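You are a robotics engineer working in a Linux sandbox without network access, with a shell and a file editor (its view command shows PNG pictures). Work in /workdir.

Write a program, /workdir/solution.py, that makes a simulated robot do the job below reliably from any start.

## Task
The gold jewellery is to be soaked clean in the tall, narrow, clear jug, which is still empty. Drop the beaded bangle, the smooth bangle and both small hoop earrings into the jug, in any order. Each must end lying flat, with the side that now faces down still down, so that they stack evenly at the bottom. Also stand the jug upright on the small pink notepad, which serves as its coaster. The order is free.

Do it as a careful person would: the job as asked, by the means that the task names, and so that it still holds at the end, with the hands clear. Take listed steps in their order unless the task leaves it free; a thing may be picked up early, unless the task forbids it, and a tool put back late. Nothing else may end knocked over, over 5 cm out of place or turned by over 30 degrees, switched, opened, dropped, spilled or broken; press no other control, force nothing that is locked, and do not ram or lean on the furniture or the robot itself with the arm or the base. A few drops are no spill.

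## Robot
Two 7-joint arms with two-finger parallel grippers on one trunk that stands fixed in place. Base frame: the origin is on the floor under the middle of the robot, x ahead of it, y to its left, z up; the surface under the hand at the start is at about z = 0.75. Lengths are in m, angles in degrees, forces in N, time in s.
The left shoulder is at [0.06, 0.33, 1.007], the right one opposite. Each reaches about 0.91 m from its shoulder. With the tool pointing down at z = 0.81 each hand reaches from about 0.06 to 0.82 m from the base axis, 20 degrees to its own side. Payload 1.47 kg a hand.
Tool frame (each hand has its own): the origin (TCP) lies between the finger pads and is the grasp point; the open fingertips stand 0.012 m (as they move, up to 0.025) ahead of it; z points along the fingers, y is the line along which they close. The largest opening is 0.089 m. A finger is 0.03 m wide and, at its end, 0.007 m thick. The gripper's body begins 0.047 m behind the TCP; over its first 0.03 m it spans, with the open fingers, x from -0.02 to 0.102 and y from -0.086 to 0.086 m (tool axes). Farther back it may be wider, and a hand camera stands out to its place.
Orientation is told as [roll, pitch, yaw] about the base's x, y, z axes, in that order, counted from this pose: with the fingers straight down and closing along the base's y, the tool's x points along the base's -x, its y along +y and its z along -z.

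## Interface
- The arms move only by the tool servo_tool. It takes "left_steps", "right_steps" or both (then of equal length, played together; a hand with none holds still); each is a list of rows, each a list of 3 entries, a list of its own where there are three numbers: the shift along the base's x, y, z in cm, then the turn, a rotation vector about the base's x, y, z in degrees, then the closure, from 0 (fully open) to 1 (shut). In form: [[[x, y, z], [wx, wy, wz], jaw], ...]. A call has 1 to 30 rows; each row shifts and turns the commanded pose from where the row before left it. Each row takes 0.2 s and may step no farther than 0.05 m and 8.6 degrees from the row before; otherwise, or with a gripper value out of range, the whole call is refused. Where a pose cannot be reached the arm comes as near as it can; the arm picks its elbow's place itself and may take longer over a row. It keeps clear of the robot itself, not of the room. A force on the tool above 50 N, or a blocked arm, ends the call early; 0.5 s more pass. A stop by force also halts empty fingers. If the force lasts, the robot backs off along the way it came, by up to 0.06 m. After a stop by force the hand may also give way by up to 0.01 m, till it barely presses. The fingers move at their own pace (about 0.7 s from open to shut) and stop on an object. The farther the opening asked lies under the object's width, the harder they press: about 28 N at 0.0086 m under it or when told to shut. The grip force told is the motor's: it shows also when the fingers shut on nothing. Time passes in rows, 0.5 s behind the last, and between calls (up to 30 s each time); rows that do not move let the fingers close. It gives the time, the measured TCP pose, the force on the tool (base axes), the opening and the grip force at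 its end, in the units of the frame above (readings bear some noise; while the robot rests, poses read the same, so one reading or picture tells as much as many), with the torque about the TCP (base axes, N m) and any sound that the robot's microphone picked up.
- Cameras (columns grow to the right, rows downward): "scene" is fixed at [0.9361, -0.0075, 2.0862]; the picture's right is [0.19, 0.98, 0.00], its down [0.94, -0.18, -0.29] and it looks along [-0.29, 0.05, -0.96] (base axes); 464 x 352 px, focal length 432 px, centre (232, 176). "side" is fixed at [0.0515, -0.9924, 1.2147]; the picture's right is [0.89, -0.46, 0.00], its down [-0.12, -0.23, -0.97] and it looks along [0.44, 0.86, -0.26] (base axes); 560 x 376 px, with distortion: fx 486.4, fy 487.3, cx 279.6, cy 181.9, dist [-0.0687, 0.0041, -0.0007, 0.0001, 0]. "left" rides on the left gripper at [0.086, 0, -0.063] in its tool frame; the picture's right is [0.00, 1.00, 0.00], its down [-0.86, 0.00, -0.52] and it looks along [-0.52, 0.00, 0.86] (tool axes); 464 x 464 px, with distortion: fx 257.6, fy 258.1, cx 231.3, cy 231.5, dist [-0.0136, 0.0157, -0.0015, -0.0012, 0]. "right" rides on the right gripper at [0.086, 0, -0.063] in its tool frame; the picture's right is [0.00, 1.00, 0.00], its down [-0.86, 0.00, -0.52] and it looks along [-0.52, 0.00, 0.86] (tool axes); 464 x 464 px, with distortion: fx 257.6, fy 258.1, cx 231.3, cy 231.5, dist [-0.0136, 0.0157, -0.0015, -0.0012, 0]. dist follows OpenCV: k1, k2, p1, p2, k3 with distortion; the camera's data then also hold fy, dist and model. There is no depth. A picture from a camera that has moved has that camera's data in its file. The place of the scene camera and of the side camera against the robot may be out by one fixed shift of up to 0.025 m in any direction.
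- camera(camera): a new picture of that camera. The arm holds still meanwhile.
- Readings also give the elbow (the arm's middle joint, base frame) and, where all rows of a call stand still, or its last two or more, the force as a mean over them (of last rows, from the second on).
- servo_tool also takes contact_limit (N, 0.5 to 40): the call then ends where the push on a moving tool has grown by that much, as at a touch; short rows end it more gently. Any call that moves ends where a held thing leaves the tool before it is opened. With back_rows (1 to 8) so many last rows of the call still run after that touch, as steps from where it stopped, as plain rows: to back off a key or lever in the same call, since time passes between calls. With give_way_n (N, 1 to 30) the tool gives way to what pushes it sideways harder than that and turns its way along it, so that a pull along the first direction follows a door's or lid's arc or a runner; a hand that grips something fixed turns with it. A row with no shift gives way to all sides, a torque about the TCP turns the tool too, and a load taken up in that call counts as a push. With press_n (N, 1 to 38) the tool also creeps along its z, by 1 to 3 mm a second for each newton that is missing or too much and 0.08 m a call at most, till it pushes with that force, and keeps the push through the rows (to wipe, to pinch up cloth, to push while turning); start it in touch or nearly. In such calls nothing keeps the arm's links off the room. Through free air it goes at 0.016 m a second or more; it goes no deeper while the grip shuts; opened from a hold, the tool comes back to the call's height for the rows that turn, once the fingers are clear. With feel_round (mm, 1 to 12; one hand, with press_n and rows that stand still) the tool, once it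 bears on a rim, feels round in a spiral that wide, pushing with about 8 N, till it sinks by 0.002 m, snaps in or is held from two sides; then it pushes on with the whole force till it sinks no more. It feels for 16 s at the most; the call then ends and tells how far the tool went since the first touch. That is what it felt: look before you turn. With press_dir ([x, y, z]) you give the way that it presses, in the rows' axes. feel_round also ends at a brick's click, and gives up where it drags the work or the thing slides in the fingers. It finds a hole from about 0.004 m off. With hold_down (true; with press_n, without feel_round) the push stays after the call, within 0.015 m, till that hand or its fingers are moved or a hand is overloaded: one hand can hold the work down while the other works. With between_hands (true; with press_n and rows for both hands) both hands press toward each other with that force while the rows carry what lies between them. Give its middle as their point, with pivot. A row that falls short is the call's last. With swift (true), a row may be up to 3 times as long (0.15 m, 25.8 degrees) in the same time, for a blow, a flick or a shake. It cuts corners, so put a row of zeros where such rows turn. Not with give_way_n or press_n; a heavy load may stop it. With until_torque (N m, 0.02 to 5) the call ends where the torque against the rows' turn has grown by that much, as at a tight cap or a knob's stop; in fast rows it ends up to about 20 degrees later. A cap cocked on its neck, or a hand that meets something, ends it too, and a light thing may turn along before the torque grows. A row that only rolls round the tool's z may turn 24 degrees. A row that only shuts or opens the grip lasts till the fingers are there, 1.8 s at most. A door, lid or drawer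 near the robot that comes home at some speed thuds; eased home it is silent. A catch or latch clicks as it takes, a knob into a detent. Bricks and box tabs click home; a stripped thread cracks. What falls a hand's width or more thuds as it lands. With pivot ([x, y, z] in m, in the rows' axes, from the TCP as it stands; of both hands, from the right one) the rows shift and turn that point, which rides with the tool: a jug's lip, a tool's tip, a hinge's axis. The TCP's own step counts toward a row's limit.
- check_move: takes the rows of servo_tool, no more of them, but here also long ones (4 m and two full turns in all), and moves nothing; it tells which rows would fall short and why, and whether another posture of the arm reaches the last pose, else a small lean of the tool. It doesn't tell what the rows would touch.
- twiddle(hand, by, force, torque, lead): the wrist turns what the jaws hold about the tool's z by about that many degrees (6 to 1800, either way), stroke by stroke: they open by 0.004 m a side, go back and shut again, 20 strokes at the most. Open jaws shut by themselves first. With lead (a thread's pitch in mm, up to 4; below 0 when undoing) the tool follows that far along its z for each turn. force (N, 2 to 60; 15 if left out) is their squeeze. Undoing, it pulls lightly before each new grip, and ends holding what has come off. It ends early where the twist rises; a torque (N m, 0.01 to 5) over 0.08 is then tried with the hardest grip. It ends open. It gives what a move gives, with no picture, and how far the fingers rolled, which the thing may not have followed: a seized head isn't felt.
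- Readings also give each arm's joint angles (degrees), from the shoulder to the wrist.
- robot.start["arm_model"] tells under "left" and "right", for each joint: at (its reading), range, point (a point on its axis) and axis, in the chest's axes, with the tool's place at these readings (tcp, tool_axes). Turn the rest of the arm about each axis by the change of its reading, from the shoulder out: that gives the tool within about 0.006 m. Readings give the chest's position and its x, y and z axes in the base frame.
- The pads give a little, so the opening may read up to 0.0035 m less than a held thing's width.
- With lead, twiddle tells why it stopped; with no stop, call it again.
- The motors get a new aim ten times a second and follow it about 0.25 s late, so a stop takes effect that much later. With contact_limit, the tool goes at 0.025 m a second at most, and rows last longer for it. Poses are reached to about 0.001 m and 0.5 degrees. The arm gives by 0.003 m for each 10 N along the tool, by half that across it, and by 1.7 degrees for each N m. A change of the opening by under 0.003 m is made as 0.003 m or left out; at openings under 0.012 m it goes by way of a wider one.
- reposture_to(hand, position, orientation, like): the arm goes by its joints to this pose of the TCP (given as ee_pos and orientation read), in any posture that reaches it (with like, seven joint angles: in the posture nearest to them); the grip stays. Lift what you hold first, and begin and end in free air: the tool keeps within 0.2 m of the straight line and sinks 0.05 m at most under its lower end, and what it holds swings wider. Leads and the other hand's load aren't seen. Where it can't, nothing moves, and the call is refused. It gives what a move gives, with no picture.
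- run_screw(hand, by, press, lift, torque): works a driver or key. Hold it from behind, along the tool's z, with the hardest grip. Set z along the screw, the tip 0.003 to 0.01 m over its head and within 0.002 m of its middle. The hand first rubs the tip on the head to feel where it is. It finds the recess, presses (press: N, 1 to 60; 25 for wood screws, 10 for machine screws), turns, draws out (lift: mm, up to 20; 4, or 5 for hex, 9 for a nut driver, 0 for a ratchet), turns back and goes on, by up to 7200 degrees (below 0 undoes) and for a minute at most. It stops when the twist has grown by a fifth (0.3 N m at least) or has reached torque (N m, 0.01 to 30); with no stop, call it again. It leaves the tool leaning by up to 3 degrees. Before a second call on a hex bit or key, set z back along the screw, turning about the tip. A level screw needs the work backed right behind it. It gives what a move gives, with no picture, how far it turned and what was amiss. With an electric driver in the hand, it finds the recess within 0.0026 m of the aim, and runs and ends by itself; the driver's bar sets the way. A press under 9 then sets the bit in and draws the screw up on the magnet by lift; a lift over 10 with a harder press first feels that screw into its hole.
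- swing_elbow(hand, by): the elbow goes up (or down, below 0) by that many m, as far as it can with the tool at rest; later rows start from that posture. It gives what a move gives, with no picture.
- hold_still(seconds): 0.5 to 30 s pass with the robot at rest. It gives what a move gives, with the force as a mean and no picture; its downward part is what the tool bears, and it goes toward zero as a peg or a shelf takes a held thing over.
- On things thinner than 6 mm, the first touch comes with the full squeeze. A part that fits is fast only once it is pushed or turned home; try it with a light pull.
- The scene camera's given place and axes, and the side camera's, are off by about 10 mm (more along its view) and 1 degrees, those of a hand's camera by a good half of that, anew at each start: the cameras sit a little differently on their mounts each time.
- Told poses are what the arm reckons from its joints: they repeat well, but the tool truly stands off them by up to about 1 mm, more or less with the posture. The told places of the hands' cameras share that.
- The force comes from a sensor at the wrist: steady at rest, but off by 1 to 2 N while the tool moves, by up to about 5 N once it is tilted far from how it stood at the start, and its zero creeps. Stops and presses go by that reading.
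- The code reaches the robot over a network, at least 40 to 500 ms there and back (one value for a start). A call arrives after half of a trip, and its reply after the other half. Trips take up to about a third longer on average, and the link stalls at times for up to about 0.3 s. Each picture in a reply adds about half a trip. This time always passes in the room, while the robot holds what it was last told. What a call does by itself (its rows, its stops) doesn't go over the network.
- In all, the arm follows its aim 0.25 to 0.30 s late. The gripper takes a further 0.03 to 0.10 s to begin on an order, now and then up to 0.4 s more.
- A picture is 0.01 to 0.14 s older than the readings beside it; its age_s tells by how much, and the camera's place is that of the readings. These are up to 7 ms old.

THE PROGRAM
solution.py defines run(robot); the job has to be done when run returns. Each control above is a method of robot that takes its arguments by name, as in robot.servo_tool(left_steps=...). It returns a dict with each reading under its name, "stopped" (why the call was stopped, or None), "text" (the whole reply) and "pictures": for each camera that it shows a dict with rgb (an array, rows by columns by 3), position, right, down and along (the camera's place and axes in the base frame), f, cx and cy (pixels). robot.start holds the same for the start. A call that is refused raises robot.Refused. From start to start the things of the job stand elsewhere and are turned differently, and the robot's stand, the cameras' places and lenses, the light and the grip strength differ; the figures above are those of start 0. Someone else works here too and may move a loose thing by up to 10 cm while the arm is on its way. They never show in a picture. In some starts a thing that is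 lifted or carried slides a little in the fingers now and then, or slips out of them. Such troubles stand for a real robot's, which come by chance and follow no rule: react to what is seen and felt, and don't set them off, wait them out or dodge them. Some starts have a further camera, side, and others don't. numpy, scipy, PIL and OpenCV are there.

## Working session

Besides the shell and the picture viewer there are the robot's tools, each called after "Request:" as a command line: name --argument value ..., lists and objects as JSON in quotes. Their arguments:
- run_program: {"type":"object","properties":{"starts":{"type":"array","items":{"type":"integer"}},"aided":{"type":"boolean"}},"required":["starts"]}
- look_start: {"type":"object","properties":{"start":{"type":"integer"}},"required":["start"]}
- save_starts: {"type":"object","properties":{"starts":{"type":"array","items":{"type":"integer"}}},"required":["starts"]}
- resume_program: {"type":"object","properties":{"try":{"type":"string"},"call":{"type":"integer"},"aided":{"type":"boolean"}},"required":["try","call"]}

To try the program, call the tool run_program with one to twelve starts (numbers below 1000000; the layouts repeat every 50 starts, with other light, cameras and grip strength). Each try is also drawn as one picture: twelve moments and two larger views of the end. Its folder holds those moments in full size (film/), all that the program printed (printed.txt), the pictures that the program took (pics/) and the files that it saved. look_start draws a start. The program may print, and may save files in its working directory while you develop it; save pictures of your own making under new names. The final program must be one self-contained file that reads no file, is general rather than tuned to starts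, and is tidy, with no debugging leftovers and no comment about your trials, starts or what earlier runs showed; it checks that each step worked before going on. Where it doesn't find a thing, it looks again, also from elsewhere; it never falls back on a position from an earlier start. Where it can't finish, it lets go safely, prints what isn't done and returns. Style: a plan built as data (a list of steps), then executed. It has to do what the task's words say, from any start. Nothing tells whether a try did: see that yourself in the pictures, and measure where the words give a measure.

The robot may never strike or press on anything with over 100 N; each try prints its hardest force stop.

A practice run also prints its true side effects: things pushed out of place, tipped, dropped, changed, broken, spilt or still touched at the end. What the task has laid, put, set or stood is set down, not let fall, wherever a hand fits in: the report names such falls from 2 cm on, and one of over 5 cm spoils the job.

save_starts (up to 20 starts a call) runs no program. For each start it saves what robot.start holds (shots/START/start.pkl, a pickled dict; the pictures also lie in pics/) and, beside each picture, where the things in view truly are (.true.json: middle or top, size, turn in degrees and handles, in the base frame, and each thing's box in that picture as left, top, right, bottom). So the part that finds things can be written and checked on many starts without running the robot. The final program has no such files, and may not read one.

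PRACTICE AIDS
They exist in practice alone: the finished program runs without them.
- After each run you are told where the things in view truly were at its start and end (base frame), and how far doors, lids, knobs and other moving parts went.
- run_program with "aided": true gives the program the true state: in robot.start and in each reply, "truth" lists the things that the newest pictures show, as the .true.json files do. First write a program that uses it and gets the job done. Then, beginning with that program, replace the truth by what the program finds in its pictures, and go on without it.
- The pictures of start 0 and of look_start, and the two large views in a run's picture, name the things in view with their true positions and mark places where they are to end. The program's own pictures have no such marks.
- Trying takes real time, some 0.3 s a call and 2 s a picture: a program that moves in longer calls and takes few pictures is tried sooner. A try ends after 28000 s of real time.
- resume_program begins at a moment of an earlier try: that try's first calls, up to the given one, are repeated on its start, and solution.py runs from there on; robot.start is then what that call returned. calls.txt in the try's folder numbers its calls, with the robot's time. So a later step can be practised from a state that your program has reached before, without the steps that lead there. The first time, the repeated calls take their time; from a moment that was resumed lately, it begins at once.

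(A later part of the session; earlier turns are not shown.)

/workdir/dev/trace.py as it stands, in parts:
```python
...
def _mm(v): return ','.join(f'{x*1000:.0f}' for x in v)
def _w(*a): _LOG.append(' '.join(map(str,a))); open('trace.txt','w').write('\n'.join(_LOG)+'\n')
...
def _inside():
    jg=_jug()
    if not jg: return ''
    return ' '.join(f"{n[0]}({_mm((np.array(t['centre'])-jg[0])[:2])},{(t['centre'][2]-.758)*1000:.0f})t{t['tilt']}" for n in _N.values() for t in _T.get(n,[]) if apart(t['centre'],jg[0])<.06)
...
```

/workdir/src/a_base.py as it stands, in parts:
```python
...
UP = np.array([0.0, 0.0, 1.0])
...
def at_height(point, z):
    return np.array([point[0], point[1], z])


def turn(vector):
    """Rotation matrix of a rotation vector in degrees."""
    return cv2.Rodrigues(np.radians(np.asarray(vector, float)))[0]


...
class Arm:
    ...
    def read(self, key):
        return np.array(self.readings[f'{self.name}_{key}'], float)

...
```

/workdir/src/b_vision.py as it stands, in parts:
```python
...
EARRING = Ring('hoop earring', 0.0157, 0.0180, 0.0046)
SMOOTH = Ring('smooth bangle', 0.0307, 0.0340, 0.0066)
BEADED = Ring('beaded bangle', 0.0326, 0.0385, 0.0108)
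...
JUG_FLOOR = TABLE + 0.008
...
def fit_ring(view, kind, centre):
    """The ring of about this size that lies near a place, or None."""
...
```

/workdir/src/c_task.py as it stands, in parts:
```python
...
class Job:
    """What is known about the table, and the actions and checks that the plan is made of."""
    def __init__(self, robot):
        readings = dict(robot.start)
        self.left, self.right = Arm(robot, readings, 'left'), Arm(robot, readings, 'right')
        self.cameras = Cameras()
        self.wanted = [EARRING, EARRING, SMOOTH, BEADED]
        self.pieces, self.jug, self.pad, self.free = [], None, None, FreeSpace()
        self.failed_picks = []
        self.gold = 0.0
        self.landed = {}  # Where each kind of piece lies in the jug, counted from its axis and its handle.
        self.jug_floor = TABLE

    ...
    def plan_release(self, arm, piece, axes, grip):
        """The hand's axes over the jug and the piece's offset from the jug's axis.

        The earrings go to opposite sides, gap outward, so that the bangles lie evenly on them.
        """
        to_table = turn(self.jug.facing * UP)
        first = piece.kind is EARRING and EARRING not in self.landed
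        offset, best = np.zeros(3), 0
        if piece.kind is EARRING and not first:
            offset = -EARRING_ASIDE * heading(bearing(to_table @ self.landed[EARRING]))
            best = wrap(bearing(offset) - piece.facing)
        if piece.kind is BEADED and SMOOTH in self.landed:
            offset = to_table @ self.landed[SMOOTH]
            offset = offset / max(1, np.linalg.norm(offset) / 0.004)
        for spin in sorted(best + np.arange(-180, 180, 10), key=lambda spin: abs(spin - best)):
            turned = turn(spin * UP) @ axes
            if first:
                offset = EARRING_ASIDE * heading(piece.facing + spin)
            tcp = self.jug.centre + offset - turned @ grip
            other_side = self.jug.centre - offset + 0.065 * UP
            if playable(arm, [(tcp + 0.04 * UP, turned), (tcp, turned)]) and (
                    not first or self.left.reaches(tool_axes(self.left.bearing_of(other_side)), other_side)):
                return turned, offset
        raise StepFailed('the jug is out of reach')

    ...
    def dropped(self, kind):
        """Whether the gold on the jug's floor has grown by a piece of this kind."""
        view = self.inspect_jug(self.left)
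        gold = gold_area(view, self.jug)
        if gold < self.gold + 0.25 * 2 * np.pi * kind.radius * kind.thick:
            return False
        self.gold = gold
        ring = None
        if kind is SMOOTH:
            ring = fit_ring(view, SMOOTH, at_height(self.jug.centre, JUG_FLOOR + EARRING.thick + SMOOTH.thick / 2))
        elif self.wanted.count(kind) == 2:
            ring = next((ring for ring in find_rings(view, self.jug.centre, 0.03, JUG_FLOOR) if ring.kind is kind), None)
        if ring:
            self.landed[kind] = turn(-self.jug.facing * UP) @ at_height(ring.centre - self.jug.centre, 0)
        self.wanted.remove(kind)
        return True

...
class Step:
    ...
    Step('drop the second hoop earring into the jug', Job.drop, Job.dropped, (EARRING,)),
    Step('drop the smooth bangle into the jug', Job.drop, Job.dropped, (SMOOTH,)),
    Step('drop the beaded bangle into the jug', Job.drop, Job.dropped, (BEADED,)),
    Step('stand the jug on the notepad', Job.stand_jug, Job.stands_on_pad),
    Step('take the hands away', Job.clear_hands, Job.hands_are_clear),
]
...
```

```bash
cd /workdir && cat src/b_vision.py; cat dev/trace.py; cat dev/sum.sh; cat build.sh
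```

```text
# ---------------------------------------------------------------- things

@dataclass(frozen=True)
class Ring:
    """A kind of jewellery: the radius of its middle line, its outer radius and its thickness."""
    name: str
    radius: float
    outer: float
    thick: float


EARRING = Ring('hoop earring', 0.0157, 0.0180, 0.0046)
SMOOTH = Ring('smooth bangle', 0.0307, 0.0340, 0.0066)
BEADED = Ring('beaded bangle', 0.0326, 0.0385, 0.0108)

RIM_Z = TABLE + 0.21
RIM_RADIUS = 0.048
JUG_FLOOR = TABLE + 0.008
PAD_HALF = (0.061, 0.042)
PAD_Z = TABLE + 0.009


@dataclass(eq=False)
class Thing:
    """A thing as seen. It faces the way of an earring's gap, the jug's handle or the pad's length."""
    kind: object
    centre: np.ndarray
    facing: float = 0.0
    quality: float = 1.0
    sightings: list = field(default_factory=list)


# ---------------------------------------------------------------- pictures

class View:
    """A hand camera's picture, with the colour maps that things are found in."""

    def __init__(self, picture, mount):
        self.picture, self.mount = picture, mount
        self.told_axes = np.column_stack([picture[key] for key in ('right', 'down', 'along')])
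        rgb = cv2.GaussianBlur(np.asarray(picture['rgb'], np.float32), (0, 0), 0.6)
        self.light = rgb.mean(axis=2)
        plain = np.ptp(rgb, axis=2) < 0.2 * self.light
        white = rgb[plain & (self.light >= np.percentile(self.light[plain], 60))]
        self.white = float(np.median(white))
        red, green, blue = (rgb / np.median(white, axis=0)).transpose(2, 0, 1)
        self.gold = (np.minimum(red, green) - blue) / (green + blue + 0.15)
        self.lilac = (np.minimum(red, blue) - green) / (green + 0.15)
        self.tint = (red - blue) / (red + blue + 0.15)

    def pose(self, mount=None):
        mount = self.mount if mount is None else mount
        return self.picture['position'] + self.told_axes @ mount[:3], self.told_axes @ turn(mount[3:])

    def ray(self, points, mount=None):
        position, axes = self.pose(mount)
        local = (points - position) @ axes
        return local[..., :2] / np.maximum(local[..., 2:], 1e-3)

    def pixel_size(self, point):
        return float(np.linalg.norm(point - self.pose()[0]) / self.picture['f'])

    def sample(self, image, points):
        """The image's values at an array (rows, columns, 3) of places; NaN outside the picture."""
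        lens = self.picture
        x, y = np.clip(self.ray(points), -2, 2).transpose(2, 0, 1)
        k1, k2, p1, p2, k3 = lens.get('dist', np.zeros(5))
        r2 = x * x + y * y
        radial = np.where(r2 < 2.5, 1 + r2 * (k1 + r2 * (k2 + r2 * k3)), 10)
        u = lens['cx'] + lens['f'] * (x * radial + 2 * p1 * x * y + p2 * (r2 + 2 * x * x))
        v = lens['cy'] + lens.get('fy', lens['f']) * (y * radial + p1 * (r2 + 2 * y * y) + 2 * p2 * x * y)
        return cv2.remap(image.astype(np.float32), u.astype(np.float32), v.astype(np.float32),
                         cv2.INTER_LINEAR, borderValue=np.nan)

    def dark_lines(self, point):
        """How much darker than its surroundings each line as thin as the jug's rim is."""
        size = 2 * int(0.005 / self.pixel_size(point)) + 3
        around = cv2.morphologyEx(self.light, cv2.MORPH_CLOSE, np.ones((size, size), np.uint8))
        return (around - self.light) / (around + 0.25 * self.white)


def level_grid(centre, half, cell):
    """A square of level places round a centre: rows run along x, columns along y."""
    steps = np.arange(-round(half / cell), round(half / cell) + 1) * cell
    return centre + np.stack(np.meshgrid(steps, steps, [0.0], indexing='ij'), -1)[:, :, 0]


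def polar_patch(half, cell):
    """Distance and bearing of each cell of a square patch from its middle."""
    patch = level_grid(np.zeros(3), half, cell)
    return np.hypot(patch[..., 0], patch[..., 1]), np.degrees(np.arctan2(patch[..., 1], patch[..., 0]))


def contrast(image, inside, outside):
    """At every cell, the image's mean under one mask less its mean under another."""
    return cv2.filter2D(np.nan_to_num(image), -1, (inside / inside.sum() - outside / outside.sum()).astype(np.float32))


def peaks(score, least, spacing, count):
    cells = np.argwhere((score >= least) & (score == ndimage.maximum_filter(score, spacing)))
    return sorted(map(tuple, cells), key=lambda cell: -score[cell])[:count]


ANGLES = np.arange(0.0, 360.0, 5.0)
SPOKES = np.array([heading(angle) for angle in ANGLES])


def fit_outline(view, image, outline, guess, reaches, least):
    """Fit an outline, given as a function of its parameters, to a ridge in an image.

    Gives the parameters and, at each of the outline's points, the ridge's strength and width;
    the strength is zero where no ridge lies on the outline.
    """
    guess = np.array(guess, float)
    for reach in reaches:
        points = outline(guess)
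        steps = np.linspace(-reach, reach, 41)
        profile = view.sample(image, points[:, None] + steps[None, :, None] * SPOKES[:, None])
        profile = np.nan_to_num(profile - np.percentile(profile, 15, axis=1, keepdims=True))
        strength = profile.max(axis=1)
        weight = np.clip(profile / (strength[:, None] + 1e-6) - 0.3, 0, 0.3) / 0.3
        seen = (strength > least) & (weight[:, [0, -1]].max(axis=1) < 0.9)
        if seen.sum() < 12:
            return guess, np.zeros(len(ANGLES)), np.zeros(len(ANGLES))
        ridge = points + SPOKES * (weight @ steps / (weight.sum(axis=1) + 1e-6))[:, None]
        eye = view.pose()[0]

        def misses(parameters):
            model = outline(parameters)
            on_level = eye + (ridge - eye) * ((model[:, 2] - eye[2]) / (ridge[:, 2] - eye[2]))[:, None]
            return np.sum((on_level - model) * SPOKES, axis=1)

        slack = max(0.0005, 0.4 * view.pixel_size(points[0]))
        guess = least_squares(lambda p: np.r_[misses(p)[seen] / slack, (p - guess) / 100], guess, loss='cauchy', x_scale='jac').x
    on_outline = seen & (np.abs(misses(guess)) < 3 * slack)
    return guess, strength * on_outline, weight.sum(axis=1) * (steps[1] - steps[0])


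def gap_of(view, points):
    """The bearing of the stretch of a ring that shows the least gold."""
    gold = np.nan_to_num(view.sample(view.gold, points[None])[0], nan=1.0)
    smooth = ndimage.uniform_filter1d(np.minimum(gold, np.percentile(gold, 35)), 13, mode='wrap')
    return bearing(np.maximum(smooth.min() + 0.3 * np.ptp(smooth) - smooth, 0) @ SPOKES)


def fit_ring(view, kind, centre):
    """The ring of about this size that lies near a place, or None."""
    reach = kind.outer - kind.radius + 0.002 + 1.5 * view.pixel_size(centre)
    (x, y, radius), strength, width = fit_outline(
        view, view.gold, lambda p: at_height(p, centre[2]) + p[2] * SPOKES,
        [*centre[:2], kind.radius], [reach + 0.002, reach, reach], 0.025)
    share = np.mean(strength > 0)
    if share < (0.55 if kind is EARRING else 0.7) or abs(radius / kind.radius - 1) > 0.16:
        return None
    centre = np.array([x, y, centre[2]])
    if kind is EARRING:
        return Thing(kind, centre, gap_of(view, centre + radius * SPOKES), share)
    outer = radius + np.median(width[strength > 0]) / 2
    return Thing(BEADED if outer > (SMOOTH.outer + BEADED.outer) / 2 else SMOOTH, centre, 0.0, share)


def find_rings(view, around, half, floor=TABLE):
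    """The pieces of jewellery that lie within a square."""
    found, cell = [], 0.002
    for kind in (BEADED, EARRING):
        grid = level_grid(at_height(around, floor + kind.thick / 2), half + kind.outer + 0.01, cell)
        distance = np.abs(polar_patch(kind.outer + 0.01, cell)[0] - kind.radius + 0.0005)
        score = contrast(np.clip(view.sample(view.gold, grid), -0.03, 0.12),
                         distance < 0.003, (distance > 0.006) & (distance < 0.011))
        for place in peaks(score, 0.012, 9, 8):
            ring = fit_ring(view, kind, grid[place])
            if ring and ring.kind is not kind:
                ring = fit_ring(view, ring.kind, at_height(ring.centre, floor + ring.kind.thick / 2))
            if ring and all(apart(ring.centre, other.centre) > 0.008 for other in found):
                hole = ring.centre + 0.4 * ring.kind.radius * SPOKES[None]
                if np.median(view.sample(view.light, hole)) > 0.4 * view.white:
                    found.append(ring)
    return found


def post_side(view, earring):
    """Which end of an earring's gap bears the post: above zero for the counter-clockwise one."""
    out, across = heading(earring.facing), heading(earring.facing + 90)
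    places = (earring.centre + np.linspace(-0.005, 0.005, 11)[:, None, None] * across
              + np.linspace(0.007, 0.020, 27)[None, :, None] * out)
    profile = view.sample(view.gold - 0.3 * view.light / view.white, places)
    wire = (profile[:, 6:-6] - np.maximum(profile[:, :-12], profile[:, 12:])).max(axis=1)
    return float(np.nan_to_num(wire[7:].mean() - wire[:4].mean()))


def fit_held(view, kind, centre, hinge):
    """The centre of a ring in the fingers and how much flatter or rounder than a level ring it looks; or None."""
    def outline(p):
        return at_height(p, centre[2]) + kind.radius * SPOKES @ turn(p[2] * hinge).T

    reach = kind.outer - kind.radius + 0.004
    (x, y, tilt), strength, _ = fit_outline(view, view.gold, outline, [*centre[:2], 0], [reach + 0.003, reach, reach], 0.05)
    if np.mean(strength > 0) < 0.4:
        return None
    sight = (view.pose()[0] - centre) / np.linalg.norm(view.pose()[0] - centre)
    return np.array([x, y, centre[2]]), abs(sight @ turn(tilt * hinge) @ UP - sight @ UP)


def gold_area(view, jug):
    """How much of the jug's floor shows gold, in square metres."""
    cell = 0.001
    gold = view.sample(view.gold, level_grid(at_height(jug.centre, JUG_FLOOR + 0.005), 0.056, cell))
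    gold = np.nan_to_num(gold[polar_patch(0.056, cell)[0] < 0.056])
    return float(np.sum(gold > np.percentile(gold, 25) + 0.06)) * cell ** 2


def rim_outline(centre, handle, size=1.0):
    """The rim is round but for the spout, which lies opposite the handle."""
    radius = RIM_RADIUS + 0.0125 * np.exp(-(wrap(ANGLES - handle - 180) / 19.5) ** 2)
    return centre + size * radius[:, None] * SPOKES


def rim_share(view, outline, strength, fewest):
    """How much of a rim was seen, out of the part that lies before something bright enough to show it."""
    behind = np.nan_to_num(view.sample(cv2.dilate(view.light, np.ones((5, 5))), outline[None])[0])
    return np.mean(strength > 0) / max(fewest, np.mean((strength > 0) | (behind > 0.5 * view.white)))


def fit_rim(view, jug):
    """The middle of the jug's rim as seen past the fingers, or None if it is not where it was."""
    (x, y, size), strength, _ = fit_outline(
        view, view.dark_lines(jug.centre), lambda p: rim_outline(at_height(p, RIM_Z), jug.facing, p[2]),
        [*jug.centre[:2], 1], [0.006, 0.004], 0.12)
    centre = np.array([x, y, RIM_Z])
    share = rim_share(view, rim_outline(centre, jug.facing, size), strength, 0.4)
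    return centre if share > 0.38 and apart(centre, jug.centre) < 0.006 and abs(size - 1) < 0.07 else None


def find_jug(view, around, half, least=0.6, z=RIM_Z):
    """The jug whose rim is centred within a square, or None. It has no facing if its spout is hidden."""
    cell = 0.002
    grid = level_grid(at_height(around, z), half + 0.06, cell)
    lines = view.dark_lines(at_height(around, z))
    off = np.abs(polar_patch(0.06, cell)[0] - RIM_RADIUS)
    score = contrast(np.minimum(view.sample(lines, grid), 0.3), off < 0.0025, (off > 0.005) & (off < 0.009))
    found = []
    for place in peaks(score, 0.03, 9, 4):
        (x, y, size), strength, _ = fit_outline(
            view, lines, lambda p: at_height(p, z) + p[2] * RIM_RADIUS * SPOKES,
            [*grid[place][:2], 1], [0.007, 0.005], 0.12)
        if np.mean(strength > 0) < 0.5 * least or abs(size - 1) > 0.14:
            continue
        outlines = np.array([rim_outline(np.array([x, y, z]), handle, size) for handle in ANGLES])
        handle = ANGLES[np.nansum(np.minimum(view.sample(lines, outlines), 0.3), axis=1).argmax()]
        (x, y, size, handle), strength, _ = fit_outline(
            view, lines, lambda p: rim_outline(at_height(p, z), p[3], p[2]), [x, y, size, handle], [0.005, 0.005], 0.12)
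        centre = np.array([x, y, z])
        spout_seen = np.mean(strength[np.abs(wrap(ANGLES - handle - 180)) < 22] > 0) > 0.6
        found.append(Thing('jug', centre, wrap(handle) if spout_seen else None,
                           rim_share(view, rim_outline(centre, handle, size), strength, 0.8)))
    return max((jug for jug in found if jug.quality > least), key=lambda jug: jug.quality, default=None)


def find_pad(view, around, half):
    """The pink notepad, if it lies within a square and is in full view; else None."""
    lines = view.dark_lines(at_height(around, PAD_Z))

    def bands(cell, facing):
        distance, angles = polar_patch(0.09, cell)
        angles = np.radians(angles - facing)
        along, across = distance * np.cos(angles), distance * np.sin(angles)
        out = np.maximum(np.abs(along) - PAD_HALF[0], np.abs(across) - PAD_HALF[1])
        sides = np.where(np.abs(along) - PAD_HALF[0] >= out, along > 0, 2 + (across > 0))
        return out, sides

    def search(centre, reach, cell, facings, count):
        grid = level_grid(at_height(centre, PAD_Z), reach + 0.09, cell)
        lilac, dark = np.clip(view.sample(view.lilac, grid), 0, 0.12), np.minimum(view.sample(lines, grid), 0.12)
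        outs = [bands(cell, facing)[0] for facing in facings]
        scores = np.array([contrast(lilac, (out < 0) & (out > -0.012), (out > 0) & (out < 0.012))
                           + 0.3 * contrast(dark, np.abs(out - 0.002) < 0.004, out < -0.004) for out in outs])
        return [(grid[place], facings[scores[:, place[0], place[1]].argmax()])
                for place in peaks(scores.max(axis=0), 0.012, 15, count)]

    found = []
    for rough, rough_facing in search(around, half, 0.005, np.arange(0, 180, 12), 3):
        for centre, facing in search(rough, 0.008, 0.002, rough_facing + np.arange(-8, 9, 2), 1):
            grid = level_grid(centre, 0.09, 0.002)
            lilac, dark, light = (view.sample(image, grid) for image in (view.lilac, lines, view.light))
            out, sides = bands(0.002, facing)
            cover, edge, beyond = out < -0.006, np.abs(out + 0.008) < 0.004, np.abs(out - 0.01) < 0.004
            steps = [np.median(lilac[edge & side]) - np.median(lilac[beyond & side])
                     + 0.3 * np.percentile(dark[(np.abs(out) < 0.006) & side], 80)
                     for side in (sides == number for number in range(4))]
            colour = np.percentile(lilac[cover], 70) - np.median(lilac[beyond])
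            even = np.percentile(light[cover], 12) / np.percentile(light[cover], 88)
            if np.min(steps) > 0.015 and colour > 0.015 and even > 0.7 and np.median(light[beyond]) > 0.45 * view.white:
                found.append(Thing('pad', centre, float(facing), min(steps) + colour))
    return max(found, key=lambda pad: pad.quality, default=None)


class FreeSpace:
    """Room that is known to be empty, because bare table was seen through it."""

    CELL = 0.004
    GRID = level_grid(np.array([0.60, 0.05, TABLE]), 0.52, CELL)

    def __init__(self):
        self.sights = []

    def add(self, view):
        slopes = sum(np.hypot(*np.gradient(view.sample(cv2.GaussianBlur(image, (0, 0), 1), self.GRID))) ** 2
                     for image in (np.log(view.light + 0.1 * view.white), 2 * view.gold, 2 * view.tint, 2 * view.lilac))
        smooth = (slopes < 0.03 ** 2) & (view.sample(view.light, self.GRID) > 0.42 * view.white)
        regions = ndimage.label(ndimage.binary_opening(smooth & (view.sample(view.gold, self.GRID) < 0.05)))[0]
        self.sights.append((view.pose()[0], (np.bincount(regions.ravel())[regions] > 1500) & (regions > 0)))

    def intrusion(self, harmless):
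        """A function that tells how deep points lie in unknown room.

        Discs (centre, radius) and the strip between the robot and the table count as bare.
        """
        breadths = np.any([bare for _, bare in self.sights], axis=0).sum(axis=1)
        near_edge = np.flatnonzero(breadths[:breadths.argmax()] < 0.4 * breadths.max()).max(initial=0)
        clear = np.zeros(self.GRID.shape[:2], bool)
        clear[:near_edge + 3] = True
        for centre, radius in harmless:
            clear |= np.linalg.norm(self.GRID[..., :2] - centre[:2], axis=2) < radius
        depths = [(eye, self.CELL * ndimage.distance_transform_edt(~(bare | clear))) for eye, bare in self.sights]

        def depth_of(points):
            least = np.full(points.shape[:-1], 0.06)
            for eye, depth in depths:
                share = np.maximum((eye[2] - points[..., 2]) / (eye[2] - TABLE), 0.05)
                on_table = eye[:2] + (points[..., :2] - eye[:2]) / share[..., None]
                cells = np.moveaxis((on_table - self.GRID[0, 0, :2]) / self.CELL, -1, 0)
                least = np.minimum(least, share * ndimage.map_coordinates(depth, cells, order=1, mode='nearest'))
            return least

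        return depth_of


class Cameras:
    """The two hand cameras. Things seen from several places tell how the cameras really sit."""

    MOUNT_PLAY = np.array([0.004, 0.004, 0.007, 0.6, 0.6, 0.6])

    def __init__(self):
        self.mounts = {'left': np.zeros(6), 'right': np.zeros(6)}
        self.landmarks = []

    def look(self, arm):
        reply = arm.call(arm.robot.camera, camera=arm.name)
        return View(reply['pictures'][arm.name], self.mounts[arm.name])

    def record(self, thing, view, seen):
        """Add a sighting of a thing that has not moved."""
        if thing not in self.landmarks:
            self.landmarks.append(thing)
        thing.sightings.append((view, view.ray(seen.centre)))

    def calibrate(self):
        """Solve for both mounts and for the places of all things that were seen more than once."""
        things = [thing for thing in self.landmarks if len(thing.sightings) > 1]

        def misses(unknown):
            mounts = {id(mount): unknown[6 * k:6 * k + 6] * self.MOUNT_PLAY for k, mount in enumerate(self.mounts.values())}
            rows = []
            for thing, place in zip(things, unknown[12:].reshape(-1, 2)):
                point = at_height(place / 1000, thing.centre[2])
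                for view, ray in thing.sightings:
                    noise = 0.0015 + 0.0004 / np.linalg.norm(point - view.picture['position'])
                    miss = (view.ray(point, mounts[id(view.mount)]) - ray) / noise
                    rows.append(miss / (1 + miss @ miss / 9) ** 0.25)
            return np.concatenate([unknown[:12], *rows])

        guess = [mount / self.MOUNT_PLAY for mount in self.mounts.values()] + [1000 * thing.centre[:2] for thing in things]
        solved = least_squares(misses, np.concatenate(guess), ftol=1e-4).x
        for k, mount in enumerate(self.mounts.values()):
            mount[:] = solved[6 * k:6 * k + 6] * self.MOUNT_PLAY
        for thing, place in zip(things, solved[12:].reshape(-1, 2)):
            thing.centre = at_height(place / 1000, thing.centre[2])


# ---- development trace (not part of the final program)
import pickle, time as _time
_LOG=[]; _T={}; _S={'elbow':0,'t':0}; _CAP=700
class _Cap(Exception): pass
def _truth(rd):
    t=rd.get('truth')
    if t is None: return
    t=t['things'] if isinstance(t,dict) else t
    for n in {u['name'] for u in t}:
        new=[u for u in t if u['name']==n]
        if n in ('spiral notepad','trinket dish') and n in _T and apart(new[0]['centre'],_T[n][0]['centre'])>.004: _w('   MOVED',n,_S['t'],_mm(np.array(new[0]['centre'])-_T[n][0]['centre']))
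        _T[n]=new
_N={EARRING:'hoop earring',SMOOTH:'plain bangle',BEADED:'beaded bangle'}
def _near(p):
    c=[u for n in _N.values() for u in _T.get(n,[])]
    return min(c,key=lambda u:np.linalg.norm(np.array(u['centre'])-p)) if c else None
def _jug():
    if 'water jug' not in _T: return None
    j=_T['water jug'][0]; return np.array([*j['centre'][:2],RIM_Z])-.024*heading(j['yaw']),j['yaw'],j['tilt']
def _mm(v): return ','.join(f'{x*1000:.0f}' for x in v)
def _w(*a): _LOG.append(' '.join(map(str,a))); open('trace.txt','w').write('\n'.join(_LOG)+'\n')
def _wrap(cls,name,after=None,before=None):
    f=getattr(cls,name)
    def g(self,*a,**k):
        if before: before(self,*a,**k)
        r=f(self,*a,**k)
        if after: after(self,r,*a,**k)
        return r
    setattr(cls,name,g)
    for st in PLAN:
        if st.action is f: st.action=g
        if st.check is f: st.check=g
def _note(arm,reply,control,**k):
    if 'time' in reply: _S['t']=reply['time']
    _truth(reply)
    if 'time' not in reply: return
    r=reply['stopped']
    _S['elbow']=max(_S['elbow'],reply['left_elbow'][1] if reply['time']>12 else 0)
    if r and 'changed by' not in r and not('left the tool' in r and arm.position[2]<.79 and arm.opening>arm.width-.0005): _w('   stop',reply['time'],arm.name,r[:70],arm.position)
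    if 'heard' in reply.get('text','') and arm.opening<OPEN: _w('   heard',reply['time'],reply['text'][reply['text'].index('heard'):][:30].split('\n')[0],arm.position)
    if reply['time']>_CAP: raise _Cap()
_wrap(Arm,'call',_note)
_PICS=[]
def _look(c,v,arm):
    _PICS.append(dict(time=_S['t'],arm=arm.name,pos=arm.position,axes=arm.orientation,w=arm.width,mount=v.mount.copy(),truth=dict(_T),eye=np.array(v.picture['position']))); pickle.dump(_PICS,open('looks.pkl','wb'))
_wrap(Cameras,'look',_look)
def _survey(j,r):
    _w('survey t',_S['t'],'views',len(j.free.sights),[f"{p.kind.name[0]}{len(p.sightings)}({_mm((p.centre-_near(p.centre)['centre'])[:2]) if _near(p.centre) else p.centre.round(2)})" for p in j.pieces],'jug',j.jug and j.jug.centre[:2].round(3),j.jug and j.jug.facing and round(j.jug.facing),'pad',j.pad and j.pad.centre[:2].round(3))
_wrap(Job,'survey',_survey)
_wrap(Job,'move_by_rim',lambda j,r,arm,poses:_w('rim',arm.name,'t',_S['t'],poses[0][0].round(2),poses[-1][0].round(2),len(poses)))
def _insp(j,v,arm):
    t=_jug()
    _w('  jug',arm.name,j.jug.centre[:2].round(3),*(('err',_mm((j.jug.centre-t[0])[:2]),round(wrap(j.jug.facing-t[1]))) if t else ()),f'q{j.jug.quality:.2f} gold {gold_area(v,j.jug)*1e6:.0f}')
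_wrap(Job,'inspect_jug',_insp)
def _pick(j,piece,pick):
    _S['pk']=(piece,pick)
    _w('pick',piece.kind.name,piece.centre[:2].round(3),pick.arm.name,f'side {bearing(pick.axes[:,0]):.0f} lean {np.degrees(np.arcsin(pick.axes[2,0])):.0f} cost {j.pick_cost(piece,pick,j.free.intrusion(j.flat_things()+[(j.jug.centre,.075)])):.3f} t',_S['t'])
_wrap(Job,'reach_for',before=_pick)
def _sight(j,r,arm,piece):
    v,s=r; t=_near(piece.centre)
    _w('  sight',*(('ba',_mm((piece.centre-t['centre'])[:2]),'seen',_mm((s.centre-t['centre'])[:2]),round(wrap(s.facing-t['yaw'])) if piece.kind is EARRING else '','tilt',t['tilt']) if t else ()),s.kind.name[:2],f'q{s.quality:.2f}',f'post {post_side(v,s):.3f}' if piece.kind is EARRING else '')
_wrap(Job,'sight_piece',_sight)
def _gl0(j,piece,pick): _S['g']=[]
def _jaws(arm,w,o):
    if 'g' in _S and (o<w-.0003 or arm.read('finger_force')>.6): _S['g'].append(f"{w*1000:.1f}/{float(arm.read('finger_force')):.1f}")
_wrap(Arm,'jaws',_jaws)
_wrap(Job,'grip_lightly',lambda j,r,p,k:_w('  grip',*_S.pop('g'),'z',k.arm.position[2],'Fz',k.arm.read('contact_force')[2]),_gl0)
def _held(j,r,arm,piece,grip,most=0):
    t=_near(r[1]); jg=_jug()
    _w('  held t',_S['t'],f"F {float(arm.read('finger_force')):.1f} off",_mm((r[1]-arm.position-arm.orientation@grip)@arm.orientation),*(('err',_mm(r[1]-t['centre']),'true tilt',t['tilt'],'from jug',_mm((np.array(t['centre'])-jg[0])) if jg else '') if t else ()))
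_wrap(Job,'see_held',_held)
def _inside():
    jg=_jug()
    if not jg: return ''
    return ' '.join(f"{n[0]}({_mm((np.array(t['centre'])-jg[0])[:2])},{(t['centre'][2]-.758)*1000:.0f})t{t['tilt']}" for n in _N.values() for t in _T.get(n,[]) if apart(t['centre'],jg[0])<.06)
_wrap(Job,'dropped',lambda j,r,k:_w('dropped',r,'t',_S['t'],_inside()))
_wrap(Job,'grip_handle',lambda j,r,arm,g,a:_w('handle w',arm.width,'off',_mm(arm.position-g),'F',arm.read('finger_force'),'unloaded',r))
def _load(arm,r):
    if arm.opening==.045: _w('  unloaded',r)
    if arm.name=='right' and arm.opening==0:
        j=_T.get('water jug',[{}])[0]
        _w(f"  load t {_S['t']} {r:.1f} w {arm.width*1000:.1f} tq",(arm.read('ft_torque')@arm.orientation).round(2),'true tilt',j.get('tilt'),j.get('centre'))
_wrap(Arm,'load',_load)
def _feel(arm,r,*a,**k):
    if arm.name=='right' and arm.opening==0: _w('  down',r,arm.position[2])
    elif r and 'pk' in _S and arm is _S['pk'][1].arm and arm.position[2]<.9: _w('  touch',_mm((arm.position-_S['pk'][1].ground(_S['pk'][0]))*10),'/10 F',arm.read('contact_force'),'tq',arm.read('ft_torque'))
_wrap(Arm,'feel_to',_feel)
def _along(arm,r,poses,limit,*a):
    if limit==4.5 and r:
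        j=_T.get('water jug',[{}])[0]; _w('  carry stop',_S['t'],arm.position,arm.read('contact_force'),arm.read('ft_torque'),arm.width,j.get('tilt'),j.get('centre'),arm.readings['stopped'][:80])
_wrap(Arm,'feel_along',_along)
def _stands(j,r):
    jg=_jug(); _w('stands',r,'t',_S['t'],'floor',j.jug_floor,*(('jug-pad',_mm((jg[0]-_T['spiral notepad'][0]['centre'])[:2]),'tilt',jg[2]) if jg and 'spiral notepad' in _T else ()),_inside())
_wrap(Job,'stands_on_pad',_stands)
_run=run; _print=print
def print(*a): _w('!!',_S.get('t'),*a); _print(_S.get('t'),*a)
def run(robot):
    _truth(robot.start)
    try: _run(robot)
    except _Cap: print('CAP')
    _w('elbow',_S['elbow'],'cpu',round(_time.process_time()))
    if 'truth' in robot.start: _print([l for l in _LOG if l.startswith('stands')][-1:])
#!/bin/bash
# compact summary of a run's traces
for d in /workdir/runs/$1_start*; do echo "== $(basename $d)"; grep -E "^!!|stop|heard|MOVED|^stands|^pick.*lean [1-9]|^dropped True.*t([1-9][0-9]|[5-9])" $d/trace.txt | grep -v "Done\.$" | cut -c1-${2:-150}; done
#!/bin/bash
cd /workdir; cat src/a_base.py src/b_vision.py src/c_task.py "$@" > solution.py; python3 -c "import ast;ast.parse(open('solution.py').read())" && wc -l solution.py
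```

```bash
cd /workdir && for d in runs/039_start*; do echo "$(basename $d): $(grep -E '^  jug left' $d/trace.txt | sed 's/.*gold //' | tr '\n' ' ') | $(grep '^stands' $d/trace.txt | tail -1 | cut -c1-200)"; done; ls runs/039_start2; sed -n 1,60p runs/039_start2/calls.txt | cut -c1-160; grep -rl "heard" runs/039_start2 | head
```

```text
039_start10: 0 427 866 2400 3318  | stands True t 325.9 floor 0.759 jug-pad -1,0 tilt 0 h(-20,22,11)t0 h(19,-23,11)t0 p(0,-0,16)t0 b(0,-0,25)t0
039_start13: 0 443 924 2447 3286  | stands True t 284.1 floor 0.759 jug-pad 3,3 tilt 0 h(29,15,11)t0 h(-21,-9,11)t0 p(0,-0,16)t0 b(0,-0,25)t0
039_start19: 0 0 0 430 877 2429 3336  | stands True t 371.6 floor 0.759 jug-pad 3,2 tilt 0 h(17,-30,11)t0 h(-12,23,11)t0 p(1,-1,16)t0 b(2,-2,25)t0
039_start2: 0 347 635 1966 3352  | stands True t 260.4 floor 0.759 jug-pad 6,6 tilt 0 h(-25,-5,11)t0 h(35,-4,11)t0 p(-2,-15,16)t0 b(4,8,22)t167
039_start25: 0 418 389 868 2569 3482  | stands True t 344.9 floor 0.759 jug-pad -4,2 tilt 0 h(-22,15,11)t0 h(34,-5,11)t0 p(4,5,16)t0 b(4,6,25)t0
039_start33: 0 465 886 2247 3510  | stands True t 233.9 floor 0.759 jug-pad -6,-8 tilt 0 h(-27,14,11)t0 h(26,-12,11)t0 p(8,-6,16)t0 b(2,-2,24)t4
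039_start36: 0 439 870 2374 3278  | stands True t 372.1 floor 0.759 jug-pad 5,0 tilt 0 h(24,-9,11)t0 h(-27,20,11)t0 p(1,-2,16)t0 b(1,-2,25)t0
039_start37: 0 332 720 2127 3064  | stands True t 230.9 floor 0.759 jug-pad 17,1 tilt 0 h(23,-8,11)t0 h(-26,9,11)t0 p(-1,-0,16)t0 b(1,-0,25)t1
039_start39: 0 403 811 2194 3083  | stands True t 281.5 floor 0.759 jug-pad 10,21 tilt 0 h(29,-16,11)t0 h(-26,14,11)t0 p(0,1,16)t0 b(1,1,25)t0
039_start5: 0 476 935 2544 3376  | stands True t 320.0 floor 0.759 jug-pad 3,-3 tilt 0 h(28,-3,11)t0 h(-28,6,11)t0 p(1,2,16)t0 b(-0,4,25)t0
039_start6: 0 418 909 2629 3410  | stands True t 245.1 floor 0.759 jug-pad -7,1 tilt 0 h(27,-8,11)t0 h(-29,9,11)t0 p(1,0,16)t0 b(0,0,25)t0
039_start8: 0 339 723 2488 4395  | stands True t 321.5 floor 0.759 jug-pad -2,0 tilt 0 h(-31,9,11)t0 h(24,-2,11)t0 p(18,1,12)t0 b(2,-1,20)t2
calls.txt
film
film.png
looks.pkl
pics
printed.txt
solution.py
trace.txt
1 0.9 s servo_tool
2 4.4 s reposture_to
3 7.9 s reposture_to
4 8.0 s camera
5 13.1 s reposture_to
6 13.2 s camera
7 19.9 s reposture_to
8 20.1 s camera
9 25.3 s reposture_to
10 27.4 s reposture_to
11 27.5 s camera
12 29.0 s servo_tool
13 30.1 s reposture_to
14 30.2 s camera
15 31.7 s servo_tool
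16 34.0 s reposture_to
17 36.3 s reposture_to
18 36.4 s camera
19 37.9 s servo_tool
20 39.0 s reposture_to
21 39.2 s camera
22 41.1 s servo_tool
23 43.3 s reposture_to
24 44.5 s servo_tool
25 44.7 s camera
26 46.5 s servo_tool
27 50.7 s servo_tool
28 50.8 s camera
29 52.2 s servo_tool
30 55.1 s servo_tool
31 55.9 s servo_tool
32 57.5 s servo_tool
33 58.5 s servo_tool
34 59.6 s servo_tool
35 60.6 s servo_tool
36 60.8 s camera
37 63.0 s servo_tool
38 64.8 s reposture_to
39 64.9 s camera
40 66.6 s servo_tool
41 66.7 s camera
42 68.2 s servo_tool
43 69.2 s servo_tool
44 71.1 s reposture_to
45 71.2 s camera
46 72.7 s servo_tool
47 73.9 s reposture_to
48 74.0 s camera
49 75.6 s servo_tool
50 77.6 s reposture_to
51 78.9 s servo_tool
52 79.0 s camera
53 81.0 s servo_tool
54 85.2 s servo_tool
55 85.3 s camera
56 86.7 s servo_tool
57 89.6 s servo_tool
58 90.4 s servo_tool
59 92.0 s servo_tool
60 93.0 s servo_tool
runs/039_start2/solution.py
```

```bash
cd /workdir && cp src/c_task.py dev/c_task_039.py && python3 - <<'E'
import re
p='src/c_task.py'; s=open(p).read()
s=s.replace("self.wanted = [EARRING, EARRING, SMOOTH, BEADED]","self.wanted = [EARRING, EARRING, BEADED, SMOOTH]")
s=s.replace("""        if piece.kind is BEADED and SMOOTH in self.landed:
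            offset = to_table @ self.landed[SMOOTH]
            offset = offset / max(1, np.linalg.norm(offset) / 0.004)
""","""        if piece.kind is SMOOTH and BEADED in self.landed:
            offset = to_table @ self.landed[BEADED]
            offset = offset / max(1, np.linalg.norm(offset) / 0.007)
""")
s=s.replace("""        if gold < self.gold + 0.25 * 2 * np.pi * kind.radius * kind.thick:
            return False
""","""        if gold < self.gold + 0.25 * 2 * np.pi * kind.radius * kind.thick and not (kind is SMOOTH and kind in self.landed):
            return False
""")
s=s.replace("""        if kind is SMOOTH:
            ring = fit_ring(view, SMOOTH, at_height(self.jug.centre, JUG_FLOOR + EARRING.thick + SMOOTH.thick / 2))
""","""        if kind is BEADED:
            ring = fit_ring(view, BEADED, at_height(self.jug.centre, JUG_FLOOR + EARRING.thick + BEADED.thick / 2))
""")
s=s.replace("""    Step('drop the smooth bangle into the jug', Job.drop, Job.dropped, (SMOOTH,)),
    Step('drop the beaded bangle into the jug', Job.drop, Job.dropped, (BEADED,)),
""","""    Step('drop the beaded bangle into the jug', Job.drop, Job.dropped, (BEADED,)),
    Step('drop the smooth bangle into the jug', Job.drop, Job.dropped, (SMOOTH,)),
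""")
open(p,'w').write(s)
p='dev/trace.py'; s=open(p).read()
s=s.replace("_w('dropped',r,'t',_S['t'],_inside())","_w('dropped',r,'t',_S['t'],_inside(),'seen',_mm((turn(j.jug.facing*UP)@j.landed[k])[:2]) if k in j.landed and j.jug and j.jug.facing is not None else '')")
open(p,'w').write(s)
E
./build.sh dev/trace.py
```

```text
1411 solution.py
```

```bash
cd /workdir && cat dev/lk.py; cat dev/vis.py | head -40
```

```text
import sys,pickle,glob,numpy as np
np.set_printoptions(precision=3,suppress=True,linewidth=200)
def looks(run):
    L=pickle.load(open(f'runs/{run}/looks.pkl','rb')); fs=[f for f in sorted(glob.glob(f'runs/{run}/pics/*.png')) if '/000_' not in f]
    for l,f in zip(L,fs): l['file']=f
    return L
if __name__=='__main__':
    for l in looks(sys.argv[1]):
        if float(sys.argv[2])<=l['time']<=float(sys.argv[3]):
            print(l['time'],l.get('file','')[-13:],l['pos'],l['w'],*[f"{n[:5]}{np.array(t['centre'])} y{t['yaw']} t{t['tilt']}" for n in sys.argv[4:] for t in l['truth'].get(n,[])])
import json,cv2,numpy as np
def load(f):
    p=json.load(open(f.replace('.png','.json')))
    p={k:(np.array(v) if isinstance(v,list) else v) for k,v in p.items()}
    p['rgb']=cv2.imread(f)[:,:,::-1].copy(); return p
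def proj(p,X):
    d=X-p['position']; z=d@p['along']; x=d@p['right']/z; y=d@p['down']/z
    if 'dist' in p:
        k1,k2,p1,p2,k3=p['dist']; r2=x*x+y*y; k=1+k1*r2+k2*r2*r2+k3*r2**3
        x,y=x*k+2*p1*x*y+p2*(r2+2*x*x),y*k+p1*(r2+2*y*y)+2*p2*x*y
    return np.stack([p['cx']+p['f']*x,p['cy']+p.get('fy',p['f'])*y],-1)
def rect(p,o,ex,ey,xr,yr,res=.0005,grid=.01):
    xs=np.arange(xr[0],xr[1],res); ys=np.arange(yr[1],yr[0],-res)
    X=np.array(o)+xs[None,:,None]*np.array(ex)+ys[:,None,None]*np.array(ey)
    uv=proj(p,X).astype(np.float32)
    im=cv2.remap(p['rgb'][:,:,::-1].copy(),uv[...,0],uv[...,1],cv2.INTER_CUBIC)
    if grid:
        for gx in np.arange(np.ceil(xr[0]/grid),xr[1]/grid):
            for gy in np.arange(np.ceil(yr[0]/grid),yr[1]/grid):
                big=gx%5==0 and gy%5==0
                cv2.circle(im,(int(round((gx*grid-xr[0])/res)),int(round((yr[1]-gy*grid)/res))),2 if big else 1,(0,0,255) if big else (255,120,0),-1)
    return im
```

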